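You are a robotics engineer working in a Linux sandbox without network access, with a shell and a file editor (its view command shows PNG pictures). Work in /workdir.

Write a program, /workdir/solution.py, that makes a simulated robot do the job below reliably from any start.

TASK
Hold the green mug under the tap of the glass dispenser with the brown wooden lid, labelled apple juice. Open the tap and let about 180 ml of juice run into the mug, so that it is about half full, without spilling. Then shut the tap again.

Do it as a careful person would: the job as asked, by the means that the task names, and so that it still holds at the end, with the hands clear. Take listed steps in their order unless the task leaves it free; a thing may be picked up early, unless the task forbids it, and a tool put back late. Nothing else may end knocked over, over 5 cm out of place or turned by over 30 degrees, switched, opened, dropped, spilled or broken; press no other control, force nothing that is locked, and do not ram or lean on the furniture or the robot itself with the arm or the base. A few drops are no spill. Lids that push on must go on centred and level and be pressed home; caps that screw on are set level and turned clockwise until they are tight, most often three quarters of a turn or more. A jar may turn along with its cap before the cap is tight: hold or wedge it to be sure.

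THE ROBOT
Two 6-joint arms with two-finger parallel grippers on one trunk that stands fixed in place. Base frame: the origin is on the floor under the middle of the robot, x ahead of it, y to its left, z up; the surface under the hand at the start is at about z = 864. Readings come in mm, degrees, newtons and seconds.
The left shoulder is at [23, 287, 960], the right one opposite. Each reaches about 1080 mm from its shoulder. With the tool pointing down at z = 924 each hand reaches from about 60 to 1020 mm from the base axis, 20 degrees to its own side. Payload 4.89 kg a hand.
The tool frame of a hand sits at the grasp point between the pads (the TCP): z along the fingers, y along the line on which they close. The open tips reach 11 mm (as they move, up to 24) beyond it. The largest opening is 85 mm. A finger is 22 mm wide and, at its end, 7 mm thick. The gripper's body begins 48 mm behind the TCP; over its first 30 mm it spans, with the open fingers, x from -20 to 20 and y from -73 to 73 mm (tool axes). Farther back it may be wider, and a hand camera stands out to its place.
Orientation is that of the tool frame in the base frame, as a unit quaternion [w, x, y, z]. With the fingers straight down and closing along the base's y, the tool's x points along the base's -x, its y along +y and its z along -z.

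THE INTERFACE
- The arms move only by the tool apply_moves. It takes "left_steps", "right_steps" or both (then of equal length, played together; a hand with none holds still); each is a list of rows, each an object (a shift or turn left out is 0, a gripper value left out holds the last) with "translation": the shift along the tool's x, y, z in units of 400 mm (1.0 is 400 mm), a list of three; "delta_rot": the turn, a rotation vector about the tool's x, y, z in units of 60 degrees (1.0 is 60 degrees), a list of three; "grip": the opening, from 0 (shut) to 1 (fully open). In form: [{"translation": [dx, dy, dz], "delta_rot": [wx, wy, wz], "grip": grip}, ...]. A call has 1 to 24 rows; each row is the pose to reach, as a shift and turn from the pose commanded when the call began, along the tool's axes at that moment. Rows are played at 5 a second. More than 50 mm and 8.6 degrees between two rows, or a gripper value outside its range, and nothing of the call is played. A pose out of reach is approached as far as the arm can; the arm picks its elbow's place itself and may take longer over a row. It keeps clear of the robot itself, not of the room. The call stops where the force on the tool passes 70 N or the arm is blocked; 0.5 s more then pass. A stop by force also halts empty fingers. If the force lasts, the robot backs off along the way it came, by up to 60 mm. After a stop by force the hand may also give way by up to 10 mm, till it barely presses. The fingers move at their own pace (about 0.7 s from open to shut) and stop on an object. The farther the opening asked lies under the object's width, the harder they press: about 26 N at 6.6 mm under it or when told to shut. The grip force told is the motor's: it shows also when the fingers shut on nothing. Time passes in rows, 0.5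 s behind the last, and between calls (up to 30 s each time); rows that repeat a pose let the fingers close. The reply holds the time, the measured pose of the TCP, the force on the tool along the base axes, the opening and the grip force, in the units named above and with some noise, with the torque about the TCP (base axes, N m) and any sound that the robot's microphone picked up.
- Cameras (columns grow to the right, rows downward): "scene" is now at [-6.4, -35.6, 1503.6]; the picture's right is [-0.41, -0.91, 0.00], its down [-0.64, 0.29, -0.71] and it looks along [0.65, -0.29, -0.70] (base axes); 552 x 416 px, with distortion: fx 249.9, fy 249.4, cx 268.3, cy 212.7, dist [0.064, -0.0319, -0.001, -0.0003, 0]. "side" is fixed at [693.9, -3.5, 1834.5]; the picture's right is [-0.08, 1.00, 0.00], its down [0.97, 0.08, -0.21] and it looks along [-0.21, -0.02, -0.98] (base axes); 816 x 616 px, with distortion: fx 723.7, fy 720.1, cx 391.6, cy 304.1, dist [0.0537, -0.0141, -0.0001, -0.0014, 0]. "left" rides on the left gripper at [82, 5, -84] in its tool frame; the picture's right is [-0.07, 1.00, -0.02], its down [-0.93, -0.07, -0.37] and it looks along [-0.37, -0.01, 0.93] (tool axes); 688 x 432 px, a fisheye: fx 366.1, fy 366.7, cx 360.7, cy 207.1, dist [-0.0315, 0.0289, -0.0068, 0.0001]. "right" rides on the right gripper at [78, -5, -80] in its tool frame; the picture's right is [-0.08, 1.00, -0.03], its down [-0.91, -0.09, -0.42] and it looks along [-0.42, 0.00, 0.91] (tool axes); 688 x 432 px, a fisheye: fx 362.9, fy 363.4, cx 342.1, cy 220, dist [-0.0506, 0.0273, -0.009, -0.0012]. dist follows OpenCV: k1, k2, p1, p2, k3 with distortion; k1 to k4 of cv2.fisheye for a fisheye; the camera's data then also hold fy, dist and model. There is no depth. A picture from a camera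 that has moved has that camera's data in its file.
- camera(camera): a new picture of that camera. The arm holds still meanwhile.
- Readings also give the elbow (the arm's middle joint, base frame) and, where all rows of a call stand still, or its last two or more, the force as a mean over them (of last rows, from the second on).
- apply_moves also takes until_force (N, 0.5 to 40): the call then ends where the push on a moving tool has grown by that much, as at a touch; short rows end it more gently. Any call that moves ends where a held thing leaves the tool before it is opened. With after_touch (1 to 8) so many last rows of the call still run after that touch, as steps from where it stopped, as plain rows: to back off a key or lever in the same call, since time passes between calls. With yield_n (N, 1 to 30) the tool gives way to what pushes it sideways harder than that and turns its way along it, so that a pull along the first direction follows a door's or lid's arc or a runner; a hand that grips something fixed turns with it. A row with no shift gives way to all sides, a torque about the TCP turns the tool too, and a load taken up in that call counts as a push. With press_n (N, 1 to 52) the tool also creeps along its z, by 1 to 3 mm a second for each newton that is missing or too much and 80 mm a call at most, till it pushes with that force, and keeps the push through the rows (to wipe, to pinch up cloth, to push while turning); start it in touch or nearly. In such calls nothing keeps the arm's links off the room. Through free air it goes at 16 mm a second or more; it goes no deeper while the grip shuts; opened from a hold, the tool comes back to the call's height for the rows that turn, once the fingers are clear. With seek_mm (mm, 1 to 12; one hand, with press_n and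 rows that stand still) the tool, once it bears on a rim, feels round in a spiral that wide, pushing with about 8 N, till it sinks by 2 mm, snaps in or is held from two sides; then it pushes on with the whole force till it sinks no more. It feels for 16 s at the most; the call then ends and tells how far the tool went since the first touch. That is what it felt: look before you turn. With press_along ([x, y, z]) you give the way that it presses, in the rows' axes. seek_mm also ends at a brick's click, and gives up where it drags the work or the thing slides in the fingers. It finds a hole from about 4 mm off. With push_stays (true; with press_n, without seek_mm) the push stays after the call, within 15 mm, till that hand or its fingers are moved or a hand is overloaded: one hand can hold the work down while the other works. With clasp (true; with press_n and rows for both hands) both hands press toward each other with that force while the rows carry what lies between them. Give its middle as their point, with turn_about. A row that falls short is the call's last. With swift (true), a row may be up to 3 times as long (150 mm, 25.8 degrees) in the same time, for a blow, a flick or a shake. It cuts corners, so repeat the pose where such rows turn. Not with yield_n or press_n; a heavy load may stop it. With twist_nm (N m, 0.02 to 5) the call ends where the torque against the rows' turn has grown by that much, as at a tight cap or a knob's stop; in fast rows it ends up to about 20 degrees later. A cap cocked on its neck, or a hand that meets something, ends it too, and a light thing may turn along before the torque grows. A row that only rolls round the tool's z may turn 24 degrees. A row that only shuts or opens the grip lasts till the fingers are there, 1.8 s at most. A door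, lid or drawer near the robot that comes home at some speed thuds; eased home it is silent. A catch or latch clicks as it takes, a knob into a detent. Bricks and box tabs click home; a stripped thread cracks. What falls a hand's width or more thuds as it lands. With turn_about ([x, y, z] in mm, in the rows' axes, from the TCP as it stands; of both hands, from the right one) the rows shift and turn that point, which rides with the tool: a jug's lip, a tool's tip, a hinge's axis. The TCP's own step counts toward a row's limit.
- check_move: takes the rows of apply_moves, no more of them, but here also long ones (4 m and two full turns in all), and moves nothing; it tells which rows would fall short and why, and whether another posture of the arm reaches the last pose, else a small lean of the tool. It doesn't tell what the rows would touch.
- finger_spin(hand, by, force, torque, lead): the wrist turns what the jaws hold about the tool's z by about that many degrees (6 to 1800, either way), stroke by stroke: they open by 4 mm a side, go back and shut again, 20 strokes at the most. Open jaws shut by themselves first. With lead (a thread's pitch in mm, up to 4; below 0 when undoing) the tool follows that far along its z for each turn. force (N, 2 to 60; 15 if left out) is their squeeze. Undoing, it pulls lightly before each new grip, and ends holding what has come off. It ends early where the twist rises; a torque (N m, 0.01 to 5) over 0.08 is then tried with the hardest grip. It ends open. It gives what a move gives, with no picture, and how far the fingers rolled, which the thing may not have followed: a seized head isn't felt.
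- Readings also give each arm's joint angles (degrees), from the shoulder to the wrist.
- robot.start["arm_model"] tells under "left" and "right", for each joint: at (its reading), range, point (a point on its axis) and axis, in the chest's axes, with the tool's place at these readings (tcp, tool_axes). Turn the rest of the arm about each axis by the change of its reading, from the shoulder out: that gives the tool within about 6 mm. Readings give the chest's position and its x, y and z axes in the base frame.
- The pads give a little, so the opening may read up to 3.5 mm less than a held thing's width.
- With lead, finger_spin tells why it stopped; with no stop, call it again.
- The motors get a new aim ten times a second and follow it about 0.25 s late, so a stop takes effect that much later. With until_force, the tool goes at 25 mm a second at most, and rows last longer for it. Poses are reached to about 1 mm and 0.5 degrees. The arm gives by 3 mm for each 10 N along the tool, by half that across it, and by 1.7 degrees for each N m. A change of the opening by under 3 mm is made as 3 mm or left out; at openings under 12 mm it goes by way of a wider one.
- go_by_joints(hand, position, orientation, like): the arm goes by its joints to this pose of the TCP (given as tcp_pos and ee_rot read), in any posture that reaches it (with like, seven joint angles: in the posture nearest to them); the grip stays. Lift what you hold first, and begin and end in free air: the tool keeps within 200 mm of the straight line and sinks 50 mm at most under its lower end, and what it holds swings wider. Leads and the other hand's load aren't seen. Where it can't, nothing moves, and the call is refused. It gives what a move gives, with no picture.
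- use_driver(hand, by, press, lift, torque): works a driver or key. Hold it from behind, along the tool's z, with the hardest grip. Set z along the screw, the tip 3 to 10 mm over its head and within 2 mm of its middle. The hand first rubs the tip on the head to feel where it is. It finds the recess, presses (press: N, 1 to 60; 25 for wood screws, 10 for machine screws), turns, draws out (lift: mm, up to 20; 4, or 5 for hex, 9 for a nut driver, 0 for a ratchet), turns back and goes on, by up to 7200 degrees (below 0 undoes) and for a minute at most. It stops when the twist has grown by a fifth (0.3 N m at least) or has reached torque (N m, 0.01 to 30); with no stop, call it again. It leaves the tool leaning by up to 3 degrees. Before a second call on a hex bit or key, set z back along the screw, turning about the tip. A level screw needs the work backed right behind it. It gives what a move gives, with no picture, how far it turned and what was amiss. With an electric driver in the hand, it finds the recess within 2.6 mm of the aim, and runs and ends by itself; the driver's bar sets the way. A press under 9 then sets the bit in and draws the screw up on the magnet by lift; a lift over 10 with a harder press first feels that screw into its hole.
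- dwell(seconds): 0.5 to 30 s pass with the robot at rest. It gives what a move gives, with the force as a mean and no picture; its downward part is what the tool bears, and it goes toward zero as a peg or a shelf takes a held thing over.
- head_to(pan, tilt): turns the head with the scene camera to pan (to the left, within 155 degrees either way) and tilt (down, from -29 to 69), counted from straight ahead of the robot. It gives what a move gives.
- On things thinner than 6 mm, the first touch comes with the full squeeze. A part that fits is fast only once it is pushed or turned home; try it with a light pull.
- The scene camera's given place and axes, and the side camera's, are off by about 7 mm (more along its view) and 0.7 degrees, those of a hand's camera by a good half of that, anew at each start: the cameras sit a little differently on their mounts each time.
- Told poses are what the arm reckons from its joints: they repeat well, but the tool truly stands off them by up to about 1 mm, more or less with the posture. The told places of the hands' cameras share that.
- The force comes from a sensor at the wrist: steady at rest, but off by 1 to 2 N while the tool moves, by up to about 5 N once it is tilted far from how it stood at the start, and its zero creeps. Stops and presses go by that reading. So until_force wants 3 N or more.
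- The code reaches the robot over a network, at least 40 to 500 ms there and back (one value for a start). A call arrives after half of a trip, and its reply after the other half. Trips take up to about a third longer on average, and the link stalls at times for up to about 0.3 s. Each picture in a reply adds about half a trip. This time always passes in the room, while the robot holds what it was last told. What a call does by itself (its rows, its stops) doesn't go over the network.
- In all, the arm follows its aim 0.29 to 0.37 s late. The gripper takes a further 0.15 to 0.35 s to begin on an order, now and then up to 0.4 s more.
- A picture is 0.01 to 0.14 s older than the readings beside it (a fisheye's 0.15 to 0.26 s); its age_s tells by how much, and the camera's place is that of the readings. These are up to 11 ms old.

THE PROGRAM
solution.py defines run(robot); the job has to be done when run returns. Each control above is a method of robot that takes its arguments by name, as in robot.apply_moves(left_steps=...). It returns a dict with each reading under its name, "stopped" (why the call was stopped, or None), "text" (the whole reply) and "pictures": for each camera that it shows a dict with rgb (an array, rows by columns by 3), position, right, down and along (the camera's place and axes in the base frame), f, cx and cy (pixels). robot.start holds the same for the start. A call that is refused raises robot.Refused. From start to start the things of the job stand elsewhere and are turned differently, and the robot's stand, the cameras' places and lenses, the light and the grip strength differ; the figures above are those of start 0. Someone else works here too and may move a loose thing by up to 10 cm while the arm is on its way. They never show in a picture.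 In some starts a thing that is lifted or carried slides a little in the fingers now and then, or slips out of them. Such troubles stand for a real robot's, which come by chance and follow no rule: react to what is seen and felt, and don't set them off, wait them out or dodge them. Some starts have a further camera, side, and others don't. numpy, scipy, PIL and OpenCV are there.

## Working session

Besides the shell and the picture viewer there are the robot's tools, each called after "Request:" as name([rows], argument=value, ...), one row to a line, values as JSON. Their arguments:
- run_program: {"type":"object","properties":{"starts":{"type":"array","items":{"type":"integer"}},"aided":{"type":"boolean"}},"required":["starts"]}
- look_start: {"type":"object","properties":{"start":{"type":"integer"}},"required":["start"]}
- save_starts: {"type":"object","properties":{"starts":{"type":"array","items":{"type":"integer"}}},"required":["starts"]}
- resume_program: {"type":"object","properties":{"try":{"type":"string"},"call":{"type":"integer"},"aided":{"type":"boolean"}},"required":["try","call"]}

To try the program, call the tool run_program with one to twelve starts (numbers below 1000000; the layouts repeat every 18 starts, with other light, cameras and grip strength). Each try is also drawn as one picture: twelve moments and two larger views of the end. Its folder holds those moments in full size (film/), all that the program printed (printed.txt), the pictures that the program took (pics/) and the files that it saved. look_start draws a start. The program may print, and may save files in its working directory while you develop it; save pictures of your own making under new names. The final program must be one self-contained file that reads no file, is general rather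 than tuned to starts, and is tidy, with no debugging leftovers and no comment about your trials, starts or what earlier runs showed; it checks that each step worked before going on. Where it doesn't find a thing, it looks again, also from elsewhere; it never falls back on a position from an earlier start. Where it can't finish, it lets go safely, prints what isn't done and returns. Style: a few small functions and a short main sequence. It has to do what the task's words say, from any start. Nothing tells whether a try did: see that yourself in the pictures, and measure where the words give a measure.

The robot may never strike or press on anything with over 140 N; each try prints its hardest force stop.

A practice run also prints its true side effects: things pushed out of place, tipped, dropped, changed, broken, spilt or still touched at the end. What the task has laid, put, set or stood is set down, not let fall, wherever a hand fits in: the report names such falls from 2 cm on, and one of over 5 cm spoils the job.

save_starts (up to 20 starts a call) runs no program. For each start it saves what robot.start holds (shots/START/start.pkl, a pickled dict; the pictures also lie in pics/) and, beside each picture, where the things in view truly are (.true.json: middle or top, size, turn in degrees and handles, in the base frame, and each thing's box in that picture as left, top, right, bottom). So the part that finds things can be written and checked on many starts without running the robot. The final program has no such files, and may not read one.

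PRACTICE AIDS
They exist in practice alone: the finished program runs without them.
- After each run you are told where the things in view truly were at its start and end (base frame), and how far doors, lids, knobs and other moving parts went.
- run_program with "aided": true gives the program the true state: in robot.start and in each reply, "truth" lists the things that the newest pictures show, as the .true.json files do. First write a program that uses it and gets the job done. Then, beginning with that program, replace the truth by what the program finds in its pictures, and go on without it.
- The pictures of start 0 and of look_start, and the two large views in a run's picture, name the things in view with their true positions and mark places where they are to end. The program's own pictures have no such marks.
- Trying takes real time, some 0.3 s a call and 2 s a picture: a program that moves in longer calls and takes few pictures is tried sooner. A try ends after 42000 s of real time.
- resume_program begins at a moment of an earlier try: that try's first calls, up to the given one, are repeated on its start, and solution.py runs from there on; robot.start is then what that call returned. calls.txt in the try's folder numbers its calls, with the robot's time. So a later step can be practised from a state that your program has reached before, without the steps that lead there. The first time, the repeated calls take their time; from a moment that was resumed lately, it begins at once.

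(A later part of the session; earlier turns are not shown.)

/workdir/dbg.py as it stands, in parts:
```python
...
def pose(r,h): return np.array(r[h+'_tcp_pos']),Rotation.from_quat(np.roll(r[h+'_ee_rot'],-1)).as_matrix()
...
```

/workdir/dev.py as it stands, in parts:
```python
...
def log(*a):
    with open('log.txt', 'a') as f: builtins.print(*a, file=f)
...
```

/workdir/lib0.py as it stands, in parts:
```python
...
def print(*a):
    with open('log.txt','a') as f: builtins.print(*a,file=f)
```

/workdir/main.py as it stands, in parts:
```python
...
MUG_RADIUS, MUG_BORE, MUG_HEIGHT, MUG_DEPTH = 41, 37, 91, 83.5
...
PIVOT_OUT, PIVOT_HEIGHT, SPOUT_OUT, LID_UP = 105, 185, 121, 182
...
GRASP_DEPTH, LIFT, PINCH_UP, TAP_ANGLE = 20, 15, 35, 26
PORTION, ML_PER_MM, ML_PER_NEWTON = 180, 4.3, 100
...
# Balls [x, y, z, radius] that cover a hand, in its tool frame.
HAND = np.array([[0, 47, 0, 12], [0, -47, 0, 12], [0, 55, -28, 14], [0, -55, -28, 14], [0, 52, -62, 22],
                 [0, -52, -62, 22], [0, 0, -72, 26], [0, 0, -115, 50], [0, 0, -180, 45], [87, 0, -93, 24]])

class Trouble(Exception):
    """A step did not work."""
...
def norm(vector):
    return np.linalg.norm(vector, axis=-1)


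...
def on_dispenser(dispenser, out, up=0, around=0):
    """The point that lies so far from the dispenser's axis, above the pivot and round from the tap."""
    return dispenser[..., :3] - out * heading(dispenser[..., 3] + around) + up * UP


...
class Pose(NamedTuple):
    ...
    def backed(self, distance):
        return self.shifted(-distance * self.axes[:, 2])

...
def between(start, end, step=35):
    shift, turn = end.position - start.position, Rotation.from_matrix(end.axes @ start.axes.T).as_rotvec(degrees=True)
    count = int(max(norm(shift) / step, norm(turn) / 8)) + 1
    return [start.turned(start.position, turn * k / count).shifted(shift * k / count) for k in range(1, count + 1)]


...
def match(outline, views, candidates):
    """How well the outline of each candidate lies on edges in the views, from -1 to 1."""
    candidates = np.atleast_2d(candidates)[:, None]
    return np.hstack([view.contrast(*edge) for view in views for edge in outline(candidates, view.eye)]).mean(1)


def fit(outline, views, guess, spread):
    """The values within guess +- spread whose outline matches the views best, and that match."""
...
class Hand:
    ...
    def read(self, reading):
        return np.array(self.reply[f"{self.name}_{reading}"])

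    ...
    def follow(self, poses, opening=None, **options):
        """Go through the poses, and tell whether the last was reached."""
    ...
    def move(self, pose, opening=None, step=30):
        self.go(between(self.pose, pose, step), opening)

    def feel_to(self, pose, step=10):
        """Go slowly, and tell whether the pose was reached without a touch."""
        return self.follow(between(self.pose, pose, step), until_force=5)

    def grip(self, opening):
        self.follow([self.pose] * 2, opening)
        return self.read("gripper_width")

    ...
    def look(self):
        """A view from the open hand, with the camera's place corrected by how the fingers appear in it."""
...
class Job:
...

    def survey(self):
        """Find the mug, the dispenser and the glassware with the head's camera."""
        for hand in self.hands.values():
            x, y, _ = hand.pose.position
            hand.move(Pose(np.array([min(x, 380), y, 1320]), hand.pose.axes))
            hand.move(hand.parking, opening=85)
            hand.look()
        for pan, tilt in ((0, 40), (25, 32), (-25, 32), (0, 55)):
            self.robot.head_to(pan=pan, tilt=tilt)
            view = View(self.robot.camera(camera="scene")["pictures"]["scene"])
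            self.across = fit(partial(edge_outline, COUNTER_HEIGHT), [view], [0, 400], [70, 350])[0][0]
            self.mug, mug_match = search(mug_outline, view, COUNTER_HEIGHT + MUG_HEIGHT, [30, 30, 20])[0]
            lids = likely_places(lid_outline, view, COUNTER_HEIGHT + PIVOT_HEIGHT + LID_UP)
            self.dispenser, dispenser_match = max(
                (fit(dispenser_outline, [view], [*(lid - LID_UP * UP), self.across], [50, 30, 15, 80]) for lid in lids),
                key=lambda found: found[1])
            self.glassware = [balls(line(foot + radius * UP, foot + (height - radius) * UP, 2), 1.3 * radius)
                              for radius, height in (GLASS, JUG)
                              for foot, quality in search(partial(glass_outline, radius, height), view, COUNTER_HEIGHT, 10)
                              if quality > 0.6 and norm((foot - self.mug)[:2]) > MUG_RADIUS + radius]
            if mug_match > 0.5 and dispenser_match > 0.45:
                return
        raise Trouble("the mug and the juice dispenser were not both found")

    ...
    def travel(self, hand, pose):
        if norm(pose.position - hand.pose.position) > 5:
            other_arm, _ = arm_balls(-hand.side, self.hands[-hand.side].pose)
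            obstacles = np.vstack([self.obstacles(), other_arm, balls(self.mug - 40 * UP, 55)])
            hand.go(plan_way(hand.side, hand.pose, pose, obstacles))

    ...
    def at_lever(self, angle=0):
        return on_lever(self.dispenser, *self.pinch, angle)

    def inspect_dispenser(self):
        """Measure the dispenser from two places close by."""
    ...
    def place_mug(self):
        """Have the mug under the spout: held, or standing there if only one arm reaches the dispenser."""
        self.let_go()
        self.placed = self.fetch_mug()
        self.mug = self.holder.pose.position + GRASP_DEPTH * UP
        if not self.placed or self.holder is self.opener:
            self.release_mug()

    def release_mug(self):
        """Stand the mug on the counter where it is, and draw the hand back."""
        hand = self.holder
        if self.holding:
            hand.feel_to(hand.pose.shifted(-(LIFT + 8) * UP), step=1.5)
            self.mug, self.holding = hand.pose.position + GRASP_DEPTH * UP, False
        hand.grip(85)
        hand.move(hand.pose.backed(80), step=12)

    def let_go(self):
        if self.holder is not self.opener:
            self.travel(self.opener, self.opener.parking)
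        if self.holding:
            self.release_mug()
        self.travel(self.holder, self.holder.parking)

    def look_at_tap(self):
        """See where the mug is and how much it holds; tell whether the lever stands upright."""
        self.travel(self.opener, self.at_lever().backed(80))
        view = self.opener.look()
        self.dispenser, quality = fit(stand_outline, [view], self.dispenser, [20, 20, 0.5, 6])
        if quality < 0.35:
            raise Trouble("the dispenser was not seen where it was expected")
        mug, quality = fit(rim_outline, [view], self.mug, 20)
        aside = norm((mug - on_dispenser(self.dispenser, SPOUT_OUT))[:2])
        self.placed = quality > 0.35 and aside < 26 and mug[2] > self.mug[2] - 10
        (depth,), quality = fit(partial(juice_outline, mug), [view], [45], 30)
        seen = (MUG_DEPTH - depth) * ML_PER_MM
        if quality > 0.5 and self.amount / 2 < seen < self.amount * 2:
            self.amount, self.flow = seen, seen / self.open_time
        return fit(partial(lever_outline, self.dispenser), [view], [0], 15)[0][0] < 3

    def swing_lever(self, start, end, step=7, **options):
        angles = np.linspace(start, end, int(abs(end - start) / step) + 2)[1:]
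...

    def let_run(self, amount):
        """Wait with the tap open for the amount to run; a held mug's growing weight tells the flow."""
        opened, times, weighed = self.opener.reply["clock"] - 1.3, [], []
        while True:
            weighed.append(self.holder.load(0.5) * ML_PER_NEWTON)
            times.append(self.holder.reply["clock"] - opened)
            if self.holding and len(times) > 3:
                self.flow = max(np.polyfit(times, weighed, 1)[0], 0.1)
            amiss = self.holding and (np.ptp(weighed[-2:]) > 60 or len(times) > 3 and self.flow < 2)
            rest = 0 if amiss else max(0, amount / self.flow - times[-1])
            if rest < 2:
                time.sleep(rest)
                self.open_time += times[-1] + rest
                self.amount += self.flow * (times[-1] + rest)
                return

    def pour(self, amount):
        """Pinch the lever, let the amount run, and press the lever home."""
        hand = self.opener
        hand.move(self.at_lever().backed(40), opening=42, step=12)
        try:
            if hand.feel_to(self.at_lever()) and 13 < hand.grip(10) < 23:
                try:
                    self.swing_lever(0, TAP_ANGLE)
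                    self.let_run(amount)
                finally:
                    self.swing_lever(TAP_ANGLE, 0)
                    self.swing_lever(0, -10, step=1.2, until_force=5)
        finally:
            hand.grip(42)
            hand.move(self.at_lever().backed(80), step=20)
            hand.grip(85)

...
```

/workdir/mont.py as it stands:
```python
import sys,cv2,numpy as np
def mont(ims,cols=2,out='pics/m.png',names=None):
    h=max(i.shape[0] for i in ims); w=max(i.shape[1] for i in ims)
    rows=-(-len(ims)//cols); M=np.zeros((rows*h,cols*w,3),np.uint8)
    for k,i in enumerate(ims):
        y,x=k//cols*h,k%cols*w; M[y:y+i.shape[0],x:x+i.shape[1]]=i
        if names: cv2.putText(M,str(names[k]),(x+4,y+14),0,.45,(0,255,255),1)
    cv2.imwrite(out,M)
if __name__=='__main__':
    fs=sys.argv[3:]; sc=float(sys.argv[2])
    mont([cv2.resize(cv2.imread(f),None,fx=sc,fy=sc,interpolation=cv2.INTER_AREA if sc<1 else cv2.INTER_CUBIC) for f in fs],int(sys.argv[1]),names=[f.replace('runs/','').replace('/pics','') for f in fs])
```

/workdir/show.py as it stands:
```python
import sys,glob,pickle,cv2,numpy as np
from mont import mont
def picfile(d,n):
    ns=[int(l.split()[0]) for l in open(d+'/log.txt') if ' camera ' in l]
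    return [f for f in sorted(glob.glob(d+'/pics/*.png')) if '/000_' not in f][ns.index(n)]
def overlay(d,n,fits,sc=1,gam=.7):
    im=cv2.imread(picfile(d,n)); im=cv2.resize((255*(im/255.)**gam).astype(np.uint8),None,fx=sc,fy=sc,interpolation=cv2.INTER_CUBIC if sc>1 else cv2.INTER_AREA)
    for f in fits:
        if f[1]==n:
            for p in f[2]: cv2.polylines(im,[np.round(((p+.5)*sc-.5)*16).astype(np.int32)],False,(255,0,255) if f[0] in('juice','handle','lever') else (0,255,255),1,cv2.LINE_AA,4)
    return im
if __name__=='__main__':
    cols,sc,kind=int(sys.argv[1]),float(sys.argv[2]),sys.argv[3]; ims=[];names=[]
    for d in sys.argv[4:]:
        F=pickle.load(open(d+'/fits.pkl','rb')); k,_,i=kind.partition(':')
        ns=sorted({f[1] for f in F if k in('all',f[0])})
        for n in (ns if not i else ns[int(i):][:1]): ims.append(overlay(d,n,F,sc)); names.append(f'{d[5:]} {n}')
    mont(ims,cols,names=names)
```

View /workdir/pics/m.png

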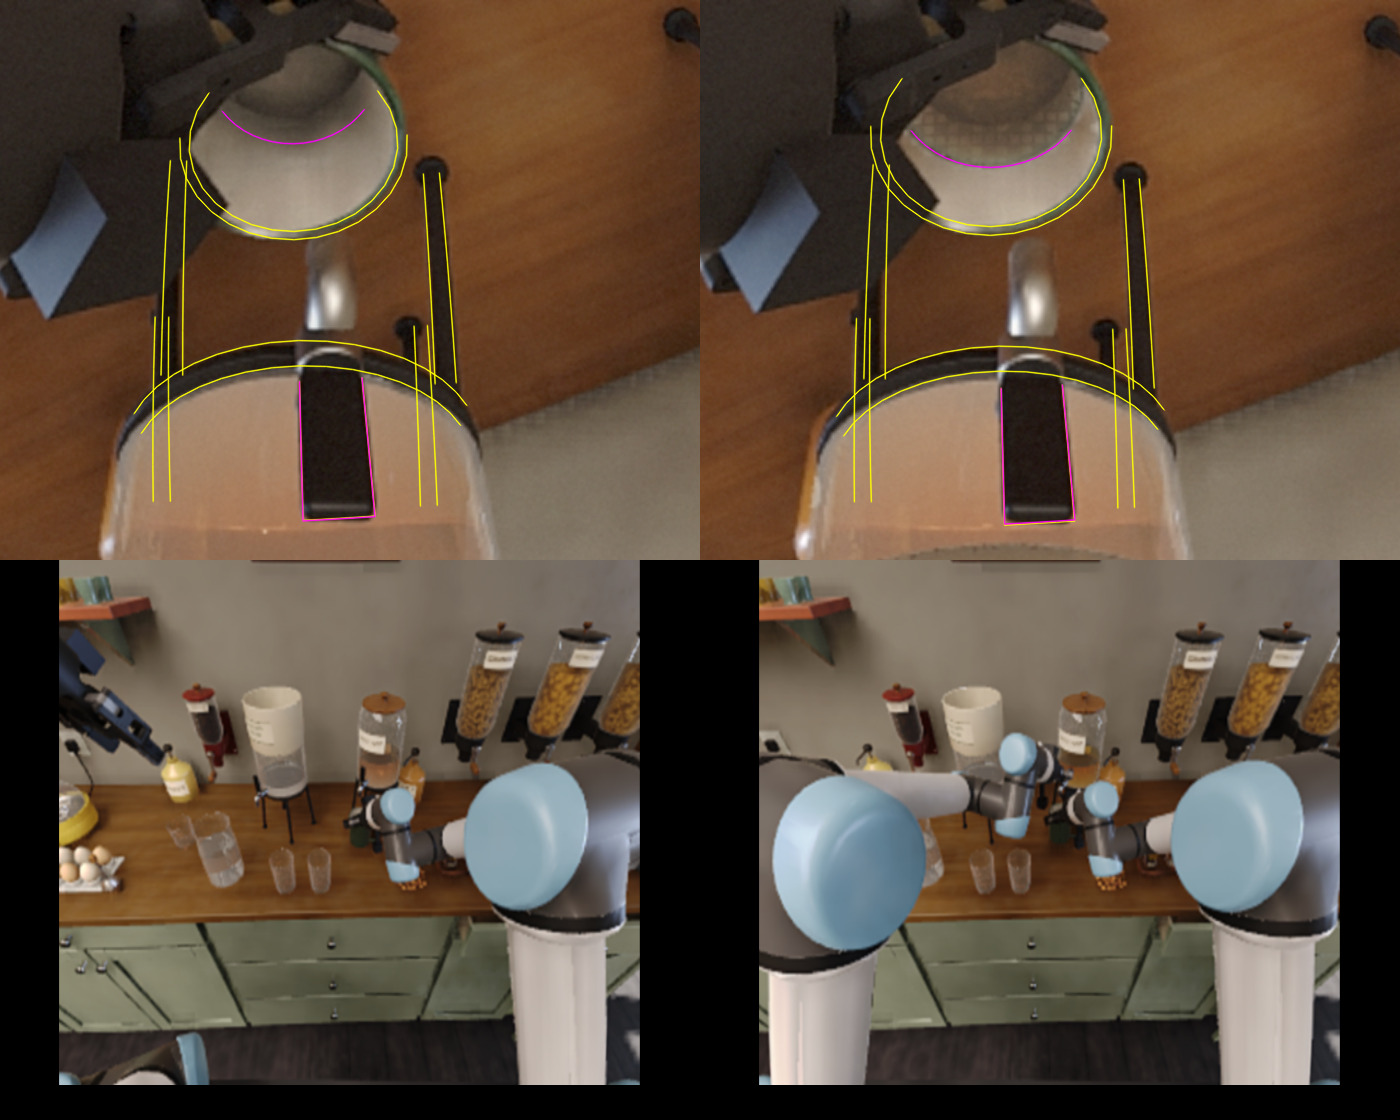

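```bash
cd /workdir && python3 - <<'EOF'
s=open('main.py').read()
def rep(a,b):
    global s
    assert a in s,a
    s=s.replace(a,b)
rep("""HAND = np.array([[0, 47, 0, 12], [0, -47, 0, 12], [0, 55, -28, 14], [0, -55, -28, 14], [0, 52, -62, 22],
                 [0, -52, -62, 22], [0, 0, -72, 26], [0, 0, -115, 50], [0, 0, -180, 45], [87, 0, -93, 24]])""",
"""HAND = np.array([[0, 47, 0, 14], [0, -47, 0, 14], [0, 55, -28, 16], [0, -55, -28, 16], [0, 52, -62, 24],
                 [0, -52, -62, 24], [0, 0, -72, 26], [0, 0, -115, 48], [0, 0, -180, 45], [87, 0, -93, 24],
                 [-36, 0, -100, 22]])""")
rep('''    def survey(self):
        """Find the mug, the dispenser and the glassware with the head's camera."""
        for hand in self.hands.values():
            x, y, _ = hand.pose.position
            hand.move(Pose(np.array([min(x, 380), y, 1320]), hand.pose.axes))
            hand.move(hand.parking, opening=85)
            hand.look()
''','''    def raise_hands(self):
        for hand in self.hands.values():
            x, y, _ = hand.pose.position
            raised = Pose(np.array([min(x, hand.parking.position[0]), y, hand.parking.position[2]]), hand.pose.axes)
            hand.follow(between(hand.pose, raised) + between(raised, hand.parking), opening=85)
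            hand.look()

    def survey(self):
        """Find the mug, the dispenser and the glassware with the head's camera."""
''')
rep("        if norm(pose.position - hand.pose.position) > 5:\n","        if norm(pose.position - hand.pose.position) > 8:\n")
rep("""        hand.grip(85)
        hand.move(hand.pose.backed(80), step=12)
""","""        hand.grip(85)
        hand.follow(between(hand.pose, hand.pose.backed(80), 12))
""")
a=s.index('    def look_at_tap');b=s.index('    def let_run')
s=s[:a]+'''    def look_at_tap(self):
        """See whether the mug is still in place and how much it holds; give the lever's angle."""
        self.travel(self.opener, self.at_lever().backed(80))
        view = self.opener.look()
        self.dispenser, quality = fit(stand_outline, [view], self.dispenser, [20, 20, 0.5, 6])
        if quality < 0.35:
            raise Trouble("the dispenser was not seen where it was expected")
        mug, quality = fit(rim_outline, [view], self.mug, [25, 25, 0.5])
        off_stream = norm((mug - on_dispenser(self.dispenser, SPOUT_OUT))[:2])
        self.placed = quality > 0.35 and norm(mug - self.mug) < 8 and off_stream < 27
        (depth,), quality = fit(partial(juice_outline, mug), [view], [45], 30)
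        seen = (MUG_DEPTH - depth) * ML_PER_MM
        if quality > 0.5 and self.amount / 2 < seen < self.amount * 2:
            self.amount, self.flow = seen, seen / self.open_time
        return fit(partial(lever_outline, self.dispenser), [view], [0], 15)[0][0]

'''+s[b:]
s=s[:s.index('    def pour(')]+'''    def work_tap(self, amount, ajar=0):
        """Pinch the lever, let the amount run, and press the lever home."""
        hand = self.opener
        hand.move(self.at_lever(ajar).backed(40), opening=42, step=12)
        if hand.feel_to(self.at_lever(ajar)) and 13 < hand.grip(9) < 23:
            try:
                if amount and hand.follow(between(hand.pose, self.at_lever(TAP_ANGLE))):
                    self.let_run(amount)
            finally:
                hand.follow(between(hand.pose, self.at_lever()) + between(self.at_lever(), self.at_lever(-5), 1.5))
        hand.grip(42)
        hand.move(self.at_lever().backed(80), step=20)
        hand.grip(85)

    def fill_mug(self):
        for _ in range(10):
            if not self.placed:
                self.place_mug()
                continue
            ajar = self.look_at_tap()
            missing = PORTION - self.amount
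            if ajar > 2.5:
                self.work_tap(0, ajar)
            elif missing < 15:
                return
            elif self.placed:
                self.work_tap(missing if self.holding else min(missing, 110))
        raise Trouble("the mug did not get its portion")


def run(robot):
    job = Job(robot)
    job.raise_hands()
    for _ in range(3):
        try:
            job.survey()
            job.inspect_dispenser()
            job.fill_mug()
            job.let_go()
            print(f"Done: about {job.amount:.0f} ml.")
            return
        except (Trouble, robot.Refused) as trouble:
            print(f"Trouble: {trouble}")
            if job.holding:
                job.release_mug()
            break
'''
open('main.py','w').write(s)
EOF
cat > rep.py <<'EOF'
import sys,glob,re,numpy as np
for d in sorted(sum((glob.glob(f'runs/{a}*') for a in sys.argv[1:]),[]),key=lambda d:(d[:8],int(d.split('start')[1]))):
    t=open(d+'/log.txt').read(); s=int(d.split('start')[1]); o=[]
    for l in t.split('\n'):
        w=l.split()
        if 'stance' in l: st=l[9:].replace(' ','')
        elif 'grasp yaw' in l: o.append('g'+w[-1])
        elif '== fetch' in l: o.append('F'+w[2][0])
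        elif '== let_run' in l: o.append(f'run{w[4]}@{w[6]}')
        elif '== look' in l: o.append(f'[{float(w[2]):.1f}d {w[4]}ml {w[-1][0]} r{q["rim"]} j{q["juice"]} s{q["stand"]}]')
        elif 'stopped' in l and 'changed by as much' not in l: o.append('STOP:'+l[l.index('stopped'):][:90])
        m=re.match(r'  fit\d+ (\w+) \[.*?\] (\S+)',l)
        if m: q=dict(globals().get('q',{}),**{m[1]:m[2][1:]})
    print(s,f'L{s%18}',st,*o)
EOF
cat main.py dev.py > solution.py; python3 -c "import solution"
```

```text
(no output)
```

Request:
run_program(starts=[1,3,4,6,7,11,15,16], aided=true)

```text
start 1: the program ran to its end; ended at 67 s after 39 calls; force stops 0; side effects: none; picture: runs/012_start1/film.png
truly, at the start (base frame, mm): mug middle [546.0, -29.0, 897.0], turned 12.0 degrees; filter upper tank middle [700.0, 198.0, 1182.0], turned -148.0 degrees; juice dispenser tap middle [640.0, -49.0, 1059.0], turned to 0.0 degrees (shut 0.0, open 60.0); water filter tap middle [641.0, 291.0, 1059.0], turned to 0.0 degrees (shut 0.0, open 60.0); juice glass middle [474.0, 155.0, 901.0], turned 148.0 degrees; juice dispenser lid middle [745.0, -61.0, 1223.0], turned -97.0 degrees; juice glass middle [461.0, 250.0, 901.0], turned 178.0 degrees; water filter middle [685.0, 222.0, 991.0], turned -148.0 degrees
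truly, at the end (base frame, mm): mug middle [546.0, -29.0, 897.0], turned 12.0 degrees; juice dispenser tap middle [640.0, -49.0, 1059.0], turned to 0.0 degrees (shut 0.0, open 60.0); juice glass middle [474.0, 155.0, 901.0], turned 148.0 degrees; mini cherry jam middle [498.0, -280.0, 877.0], turned -65.0 degrees; mini cherry jam middle [448.0, -286.0, 877.0], turned -66.0 degrees; juice dispenser middle [718.0, -58.0, 1031.0], turned -97.0 degrees; juice glass middle [461.0, 250.0, 901.0], turned 178.0 degrees; mini apricot jam middle [506.0, -352.0, 877.0], turned -100.0 degrees; water filter middle [685.0, 222.0, 991.0], turned -148.0 degrees; mini apricot jam middle [457.0, -357.0, 877.0], turned -82.0 degrees; buffet top drawer middle [564.0, 100.0, 659.0], slid to 0.0 (shut 0.0, open 380.0); water filter tap middle [641.0, 291.0, 1059.0], turned to 0.0 degrees (shut 0.0, open 60.0); jam tray middle [498.0, -387.0, 861.0], turned -83.0 degrees; juice dispenser lid middle [745.0, -61.0, 1223.0], turned -97.0 degrees; filter upper tank middle [700.0, 198.0, 1182.0], turned -148.0 degrees; mini honey middle [515.0, -421.0, 877.0], turned -96.0 degrees
truly, parts that move: juice dispenser tap turns from 0 (shut) to 60 (open) degrees: 0 at the start, 0 to 0 on the way, 0 at the end; water filter tap turns from 0 (shut) to 60 (open) degrees: 0 at the start, 0 to 0 on the way, 0 at the end; granola dispenser crank turns from 0 (shut) to 360 (open) degrees: 0 at the start, 0 to 0 on the way, 0 at the end; maple syrup pump slides from 0 (shut) to 13 (open) mm: -0 at the start, -0 to -0 on the way, -0 at the end; buffet top drawer slides from 0 (shut) to 380 (open) mm: 0 at the start, 0 to 0 on the way, 0 at the end
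Trouble: the mug was not seen where it was expected

start 3: the program ran to its end; ended at 42 s after 24 calls; force stops 0; side effects: none; picture: runs/012_start3/film.png
truly, at the start (base frame, mm): mug middle [661.0, 62.0, 898.0], turned -135.0 degrees; juice glass middle [653.0, 168.0, 902.0], turned -144.0 degrees; mini cherry jam middle [635.0, -170.0, 876.0], turned -35.0 degrees; juice glass middle [669.0, 263.0, 902.0], turned -160.0 degrees
truly, at the end (base frame, mm): mug middle [618.0, 4.0, 898.0], turned -155.0 degrees; juice dispenser tap middle [883.0, 159.0, 1059.0], turned to 0.0 degrees (shut 0.0, open 60.0); juice glass middle [653.0, 168.0, 902.0], turned -144.0 degrees; juice dispenser middle [934.0, 99.0, 1031.0], turned -140.0 degrees; juice dispenser lid middle [951.0, 78.0, 1224.0], turned -140.0 degrees; juice glass middle [669.0, 263.0, 902.0], turned -160.0 degrees; water filter tap middle [862.0, 345.0, 1059.0], turned to 0.0 degrees (shut 0.0, open 60.0); mini cherry jam middle [676.0, -140.0, 876.0], turned -35.0 degrees; mini cherry jam middle [635.0, -170.0, 876.0], turned -35.0 degrees; mini apricot jam middle [719.0, -198.0, 876.0], turned -70.0 degrees; filter upper tank middle [966.0, 381.0, 1182.0], turned -71.0 degrees; mini apricot jam middle [679.0, -228.0, 876.0], turned -52.0 degrees; water filter middle [940.0, 372.0, 991.0], turned -71.0 degrees; maple syrup pump middle [1049.0, -103.0, 1028.0], slid to -0.0 (shut 0.0, open 13.0); granola dispenser crank middle [902.0, -262.0, 1045.0], turned to 0.0 degrees (shut 0.0, open 360.0); jam tray middle [729.0, -233.0, 861.0], turned -53.0 degrees
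truly, parts that move: water filter tap turns from 0 (shut) to 60 (open) degrees: 0 at the start, 0 to 0 on the way, 0 at the end; juice dispenser tap turns from 0 (shut) to 60 (open) degrees: 0 at the start, 0 to 0 on the way, 0 at the end; maple syrup pump slides from 0 (shut) to 13 (open) mm: -0 at the start, -0 to -0 on the way, -0 at the end; granola dispenser crank turns from 0 (shut) to 360 (open) degrees: 0 at the start, 0 to 0 on the way, 0 at the end
Trouble: the mug was not seen where it was expected

start 4: the program ran to its end; ended at 67 s after 39 calls; force stops 0; side effects: none; picture: runs/012_start4/film.png
truly, at the start (base frame, mm): mug middle [619.0, -255.0, 898.0], turned 13.0 degrees; mini cherry jam middle [631.0, -498.0, 878.0], turned -48.0 degrees; mini cherry jam middle [677.0, -477.0, 878.0], turned -48.0 degrees; mini apricot jam middle [660.0, -563.0, 878.0], turned -65.0 degrees; mini apricot jam middle [706.0, -543.0, 878.0], turned -83.0 degrees; mini honey middle [687.0, -627.0, 878.0], turned -41.0 degrees; water jug middle [647.0, 150.0, 938.0], turned -134.0 degrees
truly, at the end (base frame, mm): mug middle [619.0, -255.0, 898.0], turned 13.0 degrees; juice glass middle [623.0, -87.0, 902.0], turned -148.0 degrees; juice glass middle [644.0, 3.0, 902.0], turned -154.0 degrees; mini cherry jam middle [677.0, -477.0, 878.0], turned -48.0 degrees; mini cherry jam middle [631.0, -498.0, 878.0], turned -48.0 degrees; juice dispenser tap middle [856.0, -213.0, 1060.0], turned to 0.0 degrees (shut 0.0, open 60.0); buffet top drawer middle [667.0, -100.0, 660.0], slid to 75.0 (shut 0.0, open 380.0); water filter tap middle [812.0, -10.0, 1060.0], turned to 0.0 degrees (shut 0.0, open 60.0); mini apricot jam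 middle [706.0, -543.0, 878.0], turned -83.0 degrees; mini apricot jam middle [660.0, -563.0, 878.0], turned -65.0 degrees; cider sachet middle [588.0, -296.0, 605.0]; oatmeal sachet middle [583.0, -144.0, 605.0]; cider sachet middle [681.0, -296.0, 605.0]; oatmeal sachet middle [678.0, -142.0, 605.0]; oatmeal sachet middle [580.0, -59.0, 605.0]; jam tray middle [708.0, -580.0, 862.0], turned -66.0 degrees
truly, parts that move: water filter tap turns from 0 (shut) to 60 (open) degrees: 0 at the start, 0 to 0 on the way, 0 at the end; juice dispenser tap turns from 0 (shut) to 60 (open) degrees: 0 at the start, 0 to 0 on the way, 0 at the end; maple syrup pump slides from 0 (shut) to 13 (open) mm: -0 at the start, -0 to -0 on the way, -0 at the end; granola dispenser crank turns from 0 (shut) to 360 (open) degrees: 0 at the start, 0 to 0 on the way, 0 at the end; buffet top drawer slides from 0 (shut) to 380 (open) mm: 75 at the start, 75 to 75 on the way, 75 at the end
Trouble: the mug was not seen where it was expected

start 6: the program ran to its end; ended at 21 s after 12 calls; force stops 0; side effects: none; picture: runs/012_start6/film.png
truly, at the start (base frame, mm): mug middle [798.0, 185.0, 912.0], turned 97.0 degrees; juice glass middle [684.0, 232.0, 916.0], turned 177.0 degrees; juice glass middle [696.0, 351.0, 916.0], turned 179.0 degrees
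truly, at the end (base frame, mm): mug middle [798.0, 185.0, 912.0], turned 97.0 degrees; juice dispenser tap middle [910.0, 25.0, 1074.0], turned to 0.0 degrees (shut 0.0, open 60.0); juice dispenser middle [974.0, 70.0, 1046.0], turned -55.0 degrees; juice dispenser lid middle [995.0, 85.0, 1238.0], turned -55.0 degrees; maple syrup pump middle [1101.0, -52.0, 1043.0], slid to -0.0 (shut 0.0, open 13.0); mini cherry jam middle [785.0, -108.0, 891.0], turned -115.0 degrees; granola dispenser crank middle [935.0, -265.0, 1060.0], turned to 0.0 degrees (shut 0.0, open 360.0); mini cherry jam middle [822.0, -142.0, 891.0], turned -115.0 degrees; mini apricot jam middle [737.0, -161.0, 891.0], turned -132.0 degrees; maple syrup crock middle [1118.0, -52.0, 937.0], turned -88.0 degrees; mini apricot jam middle [773.0, -195.0, 891.0], turned -149.0 degrees; juice glass middle [684.0, 232.0, 916.0], turned 177.0 degrees; jam tray middle [741.0, -211.0, 876.0], turned -132.0 degrees; granola dispenser lid middle [1010.0, -274.0, 1368.0], turned -97.0 degrees; mini honey middle [689.0, -211.0, 891.0], turned -107.0 degrees; mini honey middle [727.0, -247.0, 891.0], turned -145.0 degrees
truly, parts that move: juice dispenser tap turns from 0 (shut) to 60 (open) degrees: 0 at the start, 0 to 0 on the way, 0 at the end; granola dispenser crank turns from 0 (shut) to 360 (open) degrees: 0 at the start, 0 to 0 on the way, 0 at the end; maple syrup pump slides from 0 (shut) to 13 (open) mm: -0 at the start, -0 to -0 on the way, -0 at the end
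Trouble: the left arm did not get through (None)

start 7: the program ran to its end; ended at 70 s after 39 calls; force stops 0; side effects: none; picture: runs/012_start7/film.png
truly, at the start (base frame, mm): mug middle [392.0, -83.0, 905.0], turned -112.0 degrees; filter upper tank middle [590.0, 297.0, 1189.0], turned -119.0 degrees; juice dispenser tap middle [595.0, 91.0, 1066.0], turned to 0.0 degrees (shut 0.0, open 60.0); water filter tap middle [494.0, 350.0, 1066.0], turned to 0.0 degrees (shut 0.0, open 60.0); juice dispenser lid middle [671.0, 19.0, 1231.0], turned -133.0 degrees; water filter middle [566.0, 310.0, 998.0], turned -119.0 degrees; juice dispenser middle [652.0, 37.0, 1038.0], turned -133.0 degrees; granola dispenser crank middle [698.0, -313.0, 1052.0], turned to 0.0 degrees (shut 0.0, open 360.0); juice glass middle [352.0, 172.0, 909.0], turned 127.0 degrees; mini cherry jam middle [432.0, -246.0, 885.0], turned -15.0 degrees; juice glass middle [371.0, 69.0, 909.0], turned -177.0 degrees; mini apricot jam middle [492.0, -285.0, 885.0], turned -50.0 degrees; mini cherry jam middle [404.0, -288.0, 885.0], turned -16.0 degrees; granola dispenser lid middle [773.0, -305.0, 1360.0], turned -83.0 degrees; mini apricot jam middle [464.0, -327.0, 885.0], turned -32.0 degrees; mini honey middle [550.0, -323.0, 885.0], turned -46.0 degrees
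truly, at the end (base frame, mm): mug middle [392.0, -83.0, 905.0], turned -112.0 degrees; juice glass middle [371.0, 69.0, 909.0], turned -177.0 degrees; mini cherry jam middle [432.0, -246.0, 885.0], turned -15.0 degrees; mini cherry jam middle [404.0, -288.0, 885.0], turned -16.0 degrees; juice glass middle [352.0, 172.0, 909.0], turned 127.0 degrees; filter upper tank middle [590.0, 297.0, 1189.0], turned -119.0 degrees; water filter tap middle [494.0, 350.0, 1066.0], turned to 0.0 degrees (shut 0.0, open 60.0); mini apricot jam middle [492.0, -285.0, 885.0], turned -50.0 degrees; mini apricot jam middle [464.0, -327.0, 885.0], turned -32.0 degrees; juice dispenser tap middle [595.0, 91.0, 1066.0], turned to 0.0 degrees (shut 0.0, open 60.0); jam tray middle [513.0, -315.0, 868.0], turned -33.0 degrees; mini honey middle [550.0, -323.0, 885.0], turned -46.0 degrees; water filter middle [566.0, 310.0, 998.0], turned -119.0 degrees; juice dispenser middle [652.0, 37.0, 1038.0], turned -133.0 degrees; mini honey middle [521.0, -366.0, 885.0], turned -8.0 degrees; mini plum jam middle [610.0, -359.0, 885.0], turned -19.0 degrees
truly, parts that move: juice dispenser tap turns from 0 (shut) to 60 (open) degrees: 0 at the start, 0 to 0 on the way, 0 at the end; water filter tap turns from 0 (shut) to 60 (open) degrees: 0 at the start, 0 to 0 on the way, 0 at the end; granola dispenser crank turns from 0 (shut) to 360 (open) degrees: 0 at the start, 0 to 0 on the way, 0 at the end; maple syrup pump slides from 0 (shut) to 13 (open) mm: -0 at the start, -0 to -0 on the way, -0 at the end; buffet top drawer slides from 0 (shut) to 380 (open) mm: 0 at the start, 0 to 0 on the way, 0 at the end
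Trouble: the mug was not seen where it was expected

start 11: the program ran to its end; ended at 66 s after 39 calls; force stops 0; side effects: none; picture: runs/012_start11/film.png
truly, at the start (base frame, mm): mug middle [867.0, 123.0, 904.0], turned 131.0 degrees; mini honey middle [591.0, -287.0, 884.0], turned -132.0 degrees; mini plum jam middle [526.0, -317.0, 884.0], turned -156.0 degrees; mini apricot jam middle [654.0, -262.0, 884.0], turned -156.0 degrees; mini honey middle [610.0, -336.0, 884.0], turned -170.0 degrees; mini plum jam middle [546.0, -365.0, 884.0], turned -143.0 degrees; mini apricot jam middle [673.0, -308.0, 884.0], turned -174.0 degrees; jam tray middle [637.0, -309.0, 868.0], turned -157.0 degrees; mini cherry jam middle [720.0, -233.0, 884.0], turned -139.0 degrees; mini cherry jam middle [740.0, -280.0, 884.0], turned -139.0 degrees; granola dispenser crank middle [800.0, -437.0, 1052.0], turned to 0.0 degrees (shut 0.0, open 360.0); juice dispenser tap middle [935.0, -151.0, 1065.0], turned to 0.0 degrees (shut 0.0, open 60.0)
truly, at the end (base frame, mm): mug middle [837.0, 46.0, 904.0], turned 132.0 degrees; juice glass middle [974.0, 34.0, 908.0], turned -173.0 degrees; juice glass middle [1018.0, 115.0, 908.0], turned 92.0 degrees; juice dispenser tap middle [935.0, -151.0, 1065.0], turned to 0.0 degrees (shut 0.0, open 60.0); water filter tap middle [1141.0, 140.0, 1065.0], turned to 0.0 degrees (shut 0.0, open 60.0); buffet top drawer middle [992.0, 56.0, 666.0], slid to 0.0 (shut 0.0, open 380.0); mini cherry jam middle [720.0, -233.0, 884.0], turned -139.0 degrees; juice dispenser middle [1010.0, -175.0, 1037.0], turned -108.0 degrees; water filter middle [1165.0, 62.0, 997.0], turned -163.0 degrees; mini cherry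 jam middle [740.0, -280.0, 884.0], turned -139.0 degrees; mini apricot jam middle [654.0, -262.0, 884.0], turned -156.0 degrees; filter upper tank middle [1173.0, 35.0, 1189.0], turned -163.0 degrees; water jug middle [1126.0, 351.0, 943.0], turned -180.0 degrees; juice dispenser lid middle [1035.0, -183.0, 1230.0], turned -108.0 degrees; mini apricot jam middle [673.0, -308.0, 884.0], turned -174.0 degrees
truly, parts that move: granola dispenser crank turns from 0 (shut) to 360 (open) degrees: 0 at the start, 0 to 0 on the way, 0 at the end; juice dispenser tap turns from 0 (shut) to 60 (open) degrees: 0 at the start, 0 to 0 on the way, 0 at the end; maple syrup pump slides from 0 (shut) to 13 (open) mm: -0 at the start, -0 to -0 on the way, -0 at the end; water filter tap turns from 0 (shut) to 60 (open) degrees: 0 at the start, 0 to 0 on the way, 0 at the end; buffet top drawer slides from 0 (shut) to 380 (open) mm: 0 at the start, 0 to 0 on the way, 0 at the end
Trouble: the mug was not seen where it was expected

start 15: the program ran to its end; ended at 80 s after 39 calls; force stops 0; side effects: none; picture: runs/012_start15/film.png
truly, at the start (base frame, mm): mug middle [432.0, 151.0, 907.0], turned 6.0 degrees; juice dispenser lid middle [650.0, 304.0, 1233.0], turned -28.0 degrees; mini apricot jam middle [390.0, -63.0, 887.0], turned -67.0 degrees; mini cherry jam middle [363.0, 4.0, 887.0], turned -51.0 degrees; mini apricot jam middle [437.0, -45.0, 887.0], turned -85.0 degrees; granola dispenser crank middle [658.0, -76.0, 1055.0], turned to 0.0 degrees (shut 0.0, open 360.0); mini cherry jam middle [410.0, 22.0, 887.0], turned -50.0 degrees; mini honey middle [414.0, -127.0, 887.0], turned -43.0 degrees; mini honey middle [463.0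, -109.0, 887.0], turned -81.0 degrees; jam tray middle [437.0, -81.0, 871.0], turned -68.0 degrees; mini plum jam middle [443.0, -192.0, 887.0], turned -67.0 degrees; juice dispenser tap middle [601.0, 211.0, 1069.0], turned to 0.0 degrees (shut 0.0, open 60.0); mini plum jam middle [491.0, -173.0, 887.0], turned -55.0 degrees; juice dispenser middle [638.0, 280.0, 1041.0], turned -28.0 degrees; water filter tap middle [510.0, 570.0, 1069.0], turned to 0.0 degrees (shut 0.0, open 60.0); granola dispenser lid middle [734.0, -71.0, 1363.0], turned -87.0 degrees
truly, at the end (base frame, mm): mug middle [432.0, 151.0, 907.0], turned 6.0 degrees; mini cherry jam middle [410.0, 22.0, 887.0], turned -50.0 degrees; mini cherry jam middle [363.0, 4.0, 887.0], turned -51.0 degrees; mini apricot jam middle [437.0, -45.0, 887.0], turned -85.0 degrees; mini apricot jam middle [390.0, -63.0, 887.0], turned -67.0 degrees; jam tray middle [437.0, -81.0, 871.0], turned -68.0 degrees; mini honey middle [463.0, -109.0, 887.0], turned -81.0 degrees; juice dispenser tap middle [601.0, 211.0, 1069.0], turned to 0.0 degrees (shut 0.0, open 60.0); mini honey middle [414.0, -127.0, 887.0], turned -43.0 degrees; mini plum jam middle [491.0, -173.0, 887.0], turned -55.0 degrees; granola dispenser crank middle [658.0, -76.0, 1055.0], turned to 0.0 degrees (shut 0.0, open 360.0); juice glass middle [403.0, 369.0, 911.0], turned 151.0 degrees; mini plum jam middle [443.0, -192.0, 887.0], turned -67.0 degrees; juice dispenser middle [638.0, 280.0, 1041.0], turned -28.0 degrees; maple syrup pump middle [774.0, 118.0, 1038.0], slid to -0.0 (shut 0.0, open 13.0); maple syrup crock middle [789.0, 112.0, 932.0], turned -112.0 degrees
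truly, parts that move: granola dispenser crank turns from 0 (shut) to 360 (open) degrees: 0 at the start, 0 to 0 on the way, 0 at the end; juice dispenser tap turns from 0 (shut) to 60 (open) degrees: 0 at the start, 0 to 0 on the way, 0 at the end; water filter tap turns from 0 (shut) to 60 (open) degrees: 0 at the start, 0 to 0 on the way, 0 at the end; corn flakes dispenser crank turns from 0 (shut) to 360 (open) degrees: 0 at the start, 0 to 0 on the way, 0 at the end; maple syrup pump slides from 0 (shut) to 13 (open) mm: -0 at the start, -0 to -0 on the way, -0 at the end
Trouble: the mug was not seen where it was expected

start 16: the program ran to its end; ended at 175 s after 95 calls; force stops 0; side effects: none; picture: runs/012_start16/film.png
truly, at the start (base frame, mm): mug middle [908.0, -24.0, 899.0], turned -141.0 degrees; water jug middle [586.0, 363.0, 938.0], turned -99.0 degrees; juice glass middle [689.0, 146.0, 903.0], turned -168.0 degrees
truly, at the end (base frame, mm): mug middle [985.0, 182.0, 899.0], turned -128.0 degrees; juice dispenser tap middle [1025.0, 196.0, 1061.0], turned to 0.0 degrees (shut 0.0, open 60.0); water filter tap middle [945.0, 324.0, 1061.0], turned to 0.0 degrees (shut 0.0, open 60.0); juice dispenser middle [1103.0, 187.0, 1033.0], turned -96.0 degrees; juice dispenser lid middle [1129.0, 184.0, 1225.0], turned -96.0 degrees; filter upper tank middle [959.0, 433.0, 1184.0], turned -7.0 degrees; water filter middle [955.0, 405.0, 993.0], turned -7.0 degrees; juice glass middle [775.0, 61.0, 903.0], turned -158.0 degrees; maple syrup pump middle [1281.0, 98.0, 1030.0], slid to -0.0 (shut 0.0, open 13.0); juice glass middle [689.0, 146.0, 903.0], turned -168.0 degrees; mini cherry jam middle [1049.0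, -87.0, 878.0], turned -33.0 degrees; mini cherry jam middle [1008.0, -119.0, 878.0], turned -34.0 degrees; maple syrup crock middle [1289.0, 113.0, 924.0], turned -27.0 degrees; mini apricot jam middle [1092.0, -143.0, 878.0], turned -68.0 degrees; mini apricot jam middle [1053.0, -175.0, 878.0], turned -50.0 degrees; granola dispenser crank middle [1309.0, -89.0, 1047.0], turned to 0.0 degrees (shut 0.0, open 360.0)
truly, parts that move: juice dispenser tap turns from 0 (shut) to 60 (open) degrees: 0 at the start, 0 to 0 on the way, 0 at the end; water filter tap turns from 0 (shut) to 60 (open) degrees: 0 at the start, 0 to 0 on the way, 0 at the end; maple syrup pump slides from 0 (shut) to 13 (open) mm: -0 at the start, -0 to -0 on the way, -0 at the end; granola dispenser crank turns from 0 (shut) to 360 (open) degrees: 0 at the start, 0 to 0 on the way, 0 at the end; buffet top drawer slides from 0 (shut) to 380 (open) mm: 0 at the start, 0 to 0 on the way, 0 at the end
Trouble: the mug did not get its portion
```

```bash
cd /workdir && python3 rep.py 012
```

```text
1 L1 ((-1,50,33,6),(1,0,60)) g3 g3 g3 g3
3 L3 ((-1,60,43,18),(1,10,60)) g44
4 L4 ((-1,60,33,6),(1,10,50)) g-21 g-21 g-21 g-22
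6 L6 ((-1,30,33,6),(1,-10,60))
7 L7 ((-1,70,33,18),(1,10,50)) g-4 g-6 g-5 g-3
11 L11 ((1,-50,33,6),(-1,0,60)) g-70 g-63 g-69 g-69
15 L15 ((1,-40,33,6),(-1,0,60)) g111 g109 g110 g109
16 L16 ((1,50,43,6),(1,30,40)) g31 FT [-0.2d 0ml T r.83 j.51 s.61] [-0.2d 0ml T r.83 j.50 s.61] [0.0d 0ml T r.82 j.50 s.60] [0.0d 0ml T r.82 j.47 s.61] [-0.2d 0ml T r.82 j.50 s.61] [0.0d 0ml T r.83 j.51 s.62] [-0.3d 0ml T r.81 j.51 s.61] [0.2d 0ml T r.82 j.47 s.62] [0.4d 0ml T r.82 j.44 s.62]
```

```bash
cd /workdir && for s in 1 3 4 7 11 15; do echo "--- $s"; sed -n '/stance/,$p' runs/012_start$s/log.txt | grep -E 'fit[0-9]+ (mug|handle)|TRUE mug' | uniq | tail -4; done; echo; tail -3 runs/012_start6/log.txt; sed -n '/== look/,$p' runs/012_start16/log.txt | head -7 | cut -c1-130; python3 show.py 3 .75 handle:-1 runs/012_start{1,4,7,11,15} && python3 - <<'EOF'
from show import *
im=cv2.imread('pics/m.png'); f=sorted(glob.glob('runs/012_start3/pics/*.png'))[-1]; im[324:,1032:]=cv2.resize(cv2.imread(f),(516,324)); cv2.imwrite('pics/m.png',im)
EOF
```

```text
--- 1
  fit29 handle [-22.] 0.31 [0.0, 0.61]
   TRUE mug [532.5 -27.8 942. ] -23.0 0
  fit31 mug [533.  -30.4 943.6] 0.37 [0.55, 0.19]
  fit32 handle [-21.1] 0.32 [0.63, 0.01]
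--- 3
   TRUE mug [631.5   5.9 943. ] 170.0 0
  fit14 mug [676.3  69.7 937.3] 0.33 [0.57, 0.08]
  fit15 handle [-171.8] 0.08 [0.27, -0.11]
   TRUE mug [631.5   5.9 943. ] 170.0 0
--- 4
  fit28 handle [-21.9] 0.33 [-0.01, 0.67]
   TRUE mug [ 605.4 -254.   943. ] -22.0 0
  fit30 mug [ 604.6 -255.   944. ] 0.34 [0.58, 0.1]
  fit31 handle [-21.1] 0.34 [0.68, -0.0]
--- 7
  fit29 handle [-142.5] 0.24 [0.48, 0.0]
   TRUE mug [400.6 -72.4 950. ] -147.0 0
  fit31 mug [400.1 -74.9 951.6] 0.38 [0.58, 0.18]
  fit32 handle [-148.7] 0.31 [0.0, 0.63]
--- 11
  fit29 handle [95.6] 0.40 [0.23, 0.57]
   TRUE mug [842.7  33.7 949. ] 97.0 0
  fit31 mug [842.4  34.3 948.6] 0.44 [0.72, 0.17]
  fit32 handle [95.6] 0.40 [0.57, 0.23]
--- 15
  fit29 handle [-31.3] 0.63 [0.51, 0.75]
   TRUE mug [418.7 153.6 952. ] -29.0 0
  fit31 mug [415.4 153.2 959.1] 0.30 [0.54, 0.05]
  fit32 handle [-29.3] 0.57 [0.72, 0.42]

  fit5 finger [ 0.6 -1.5 -7. ] 0.75 [0.8, 0.64, 0.81]
  fit6 stand [1001.    84.9 1048.1   35.2] 0.71 
12 20.9 L 7  [867.7, 13.5, 1150.1] F [-0.1, -2.2, -0.3] w 85.3 0.1  
== look_at_tap -0.2232324433420546 amount 0 flow 8.0 placed True
35 79.3 L 4  [987.3, 177.0, 1097.0] F [-1.9, -0.4, 0.7] w 42.4 0.1  
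36 81.8 L 5 5 [1011.1, 187.8, 1075.2] F [-2.1, -0.2, 0.3] w 42.4 0.0 stopped in row 5 (left hand): the force on the tool changed b
37 83.0 L 2  [1011.0, 187.8, 1075.1] F [-2.0, -0.1, 0.4] w 42.4 0.0  
38 84.7 L 4  [959.3, 164.1, 1123.3] F [-1.4, -0.2, 0.5] w 42.4 0.1  
39 86.7 L 2  [959.4, 164.0, 1123.2] F [-1.5, -0.3, 0.3] w 84.7 0.0  
40 87.9 dwell [-1.54, -0.27, 0.56] [0.26, 0.22, 0.69]
```

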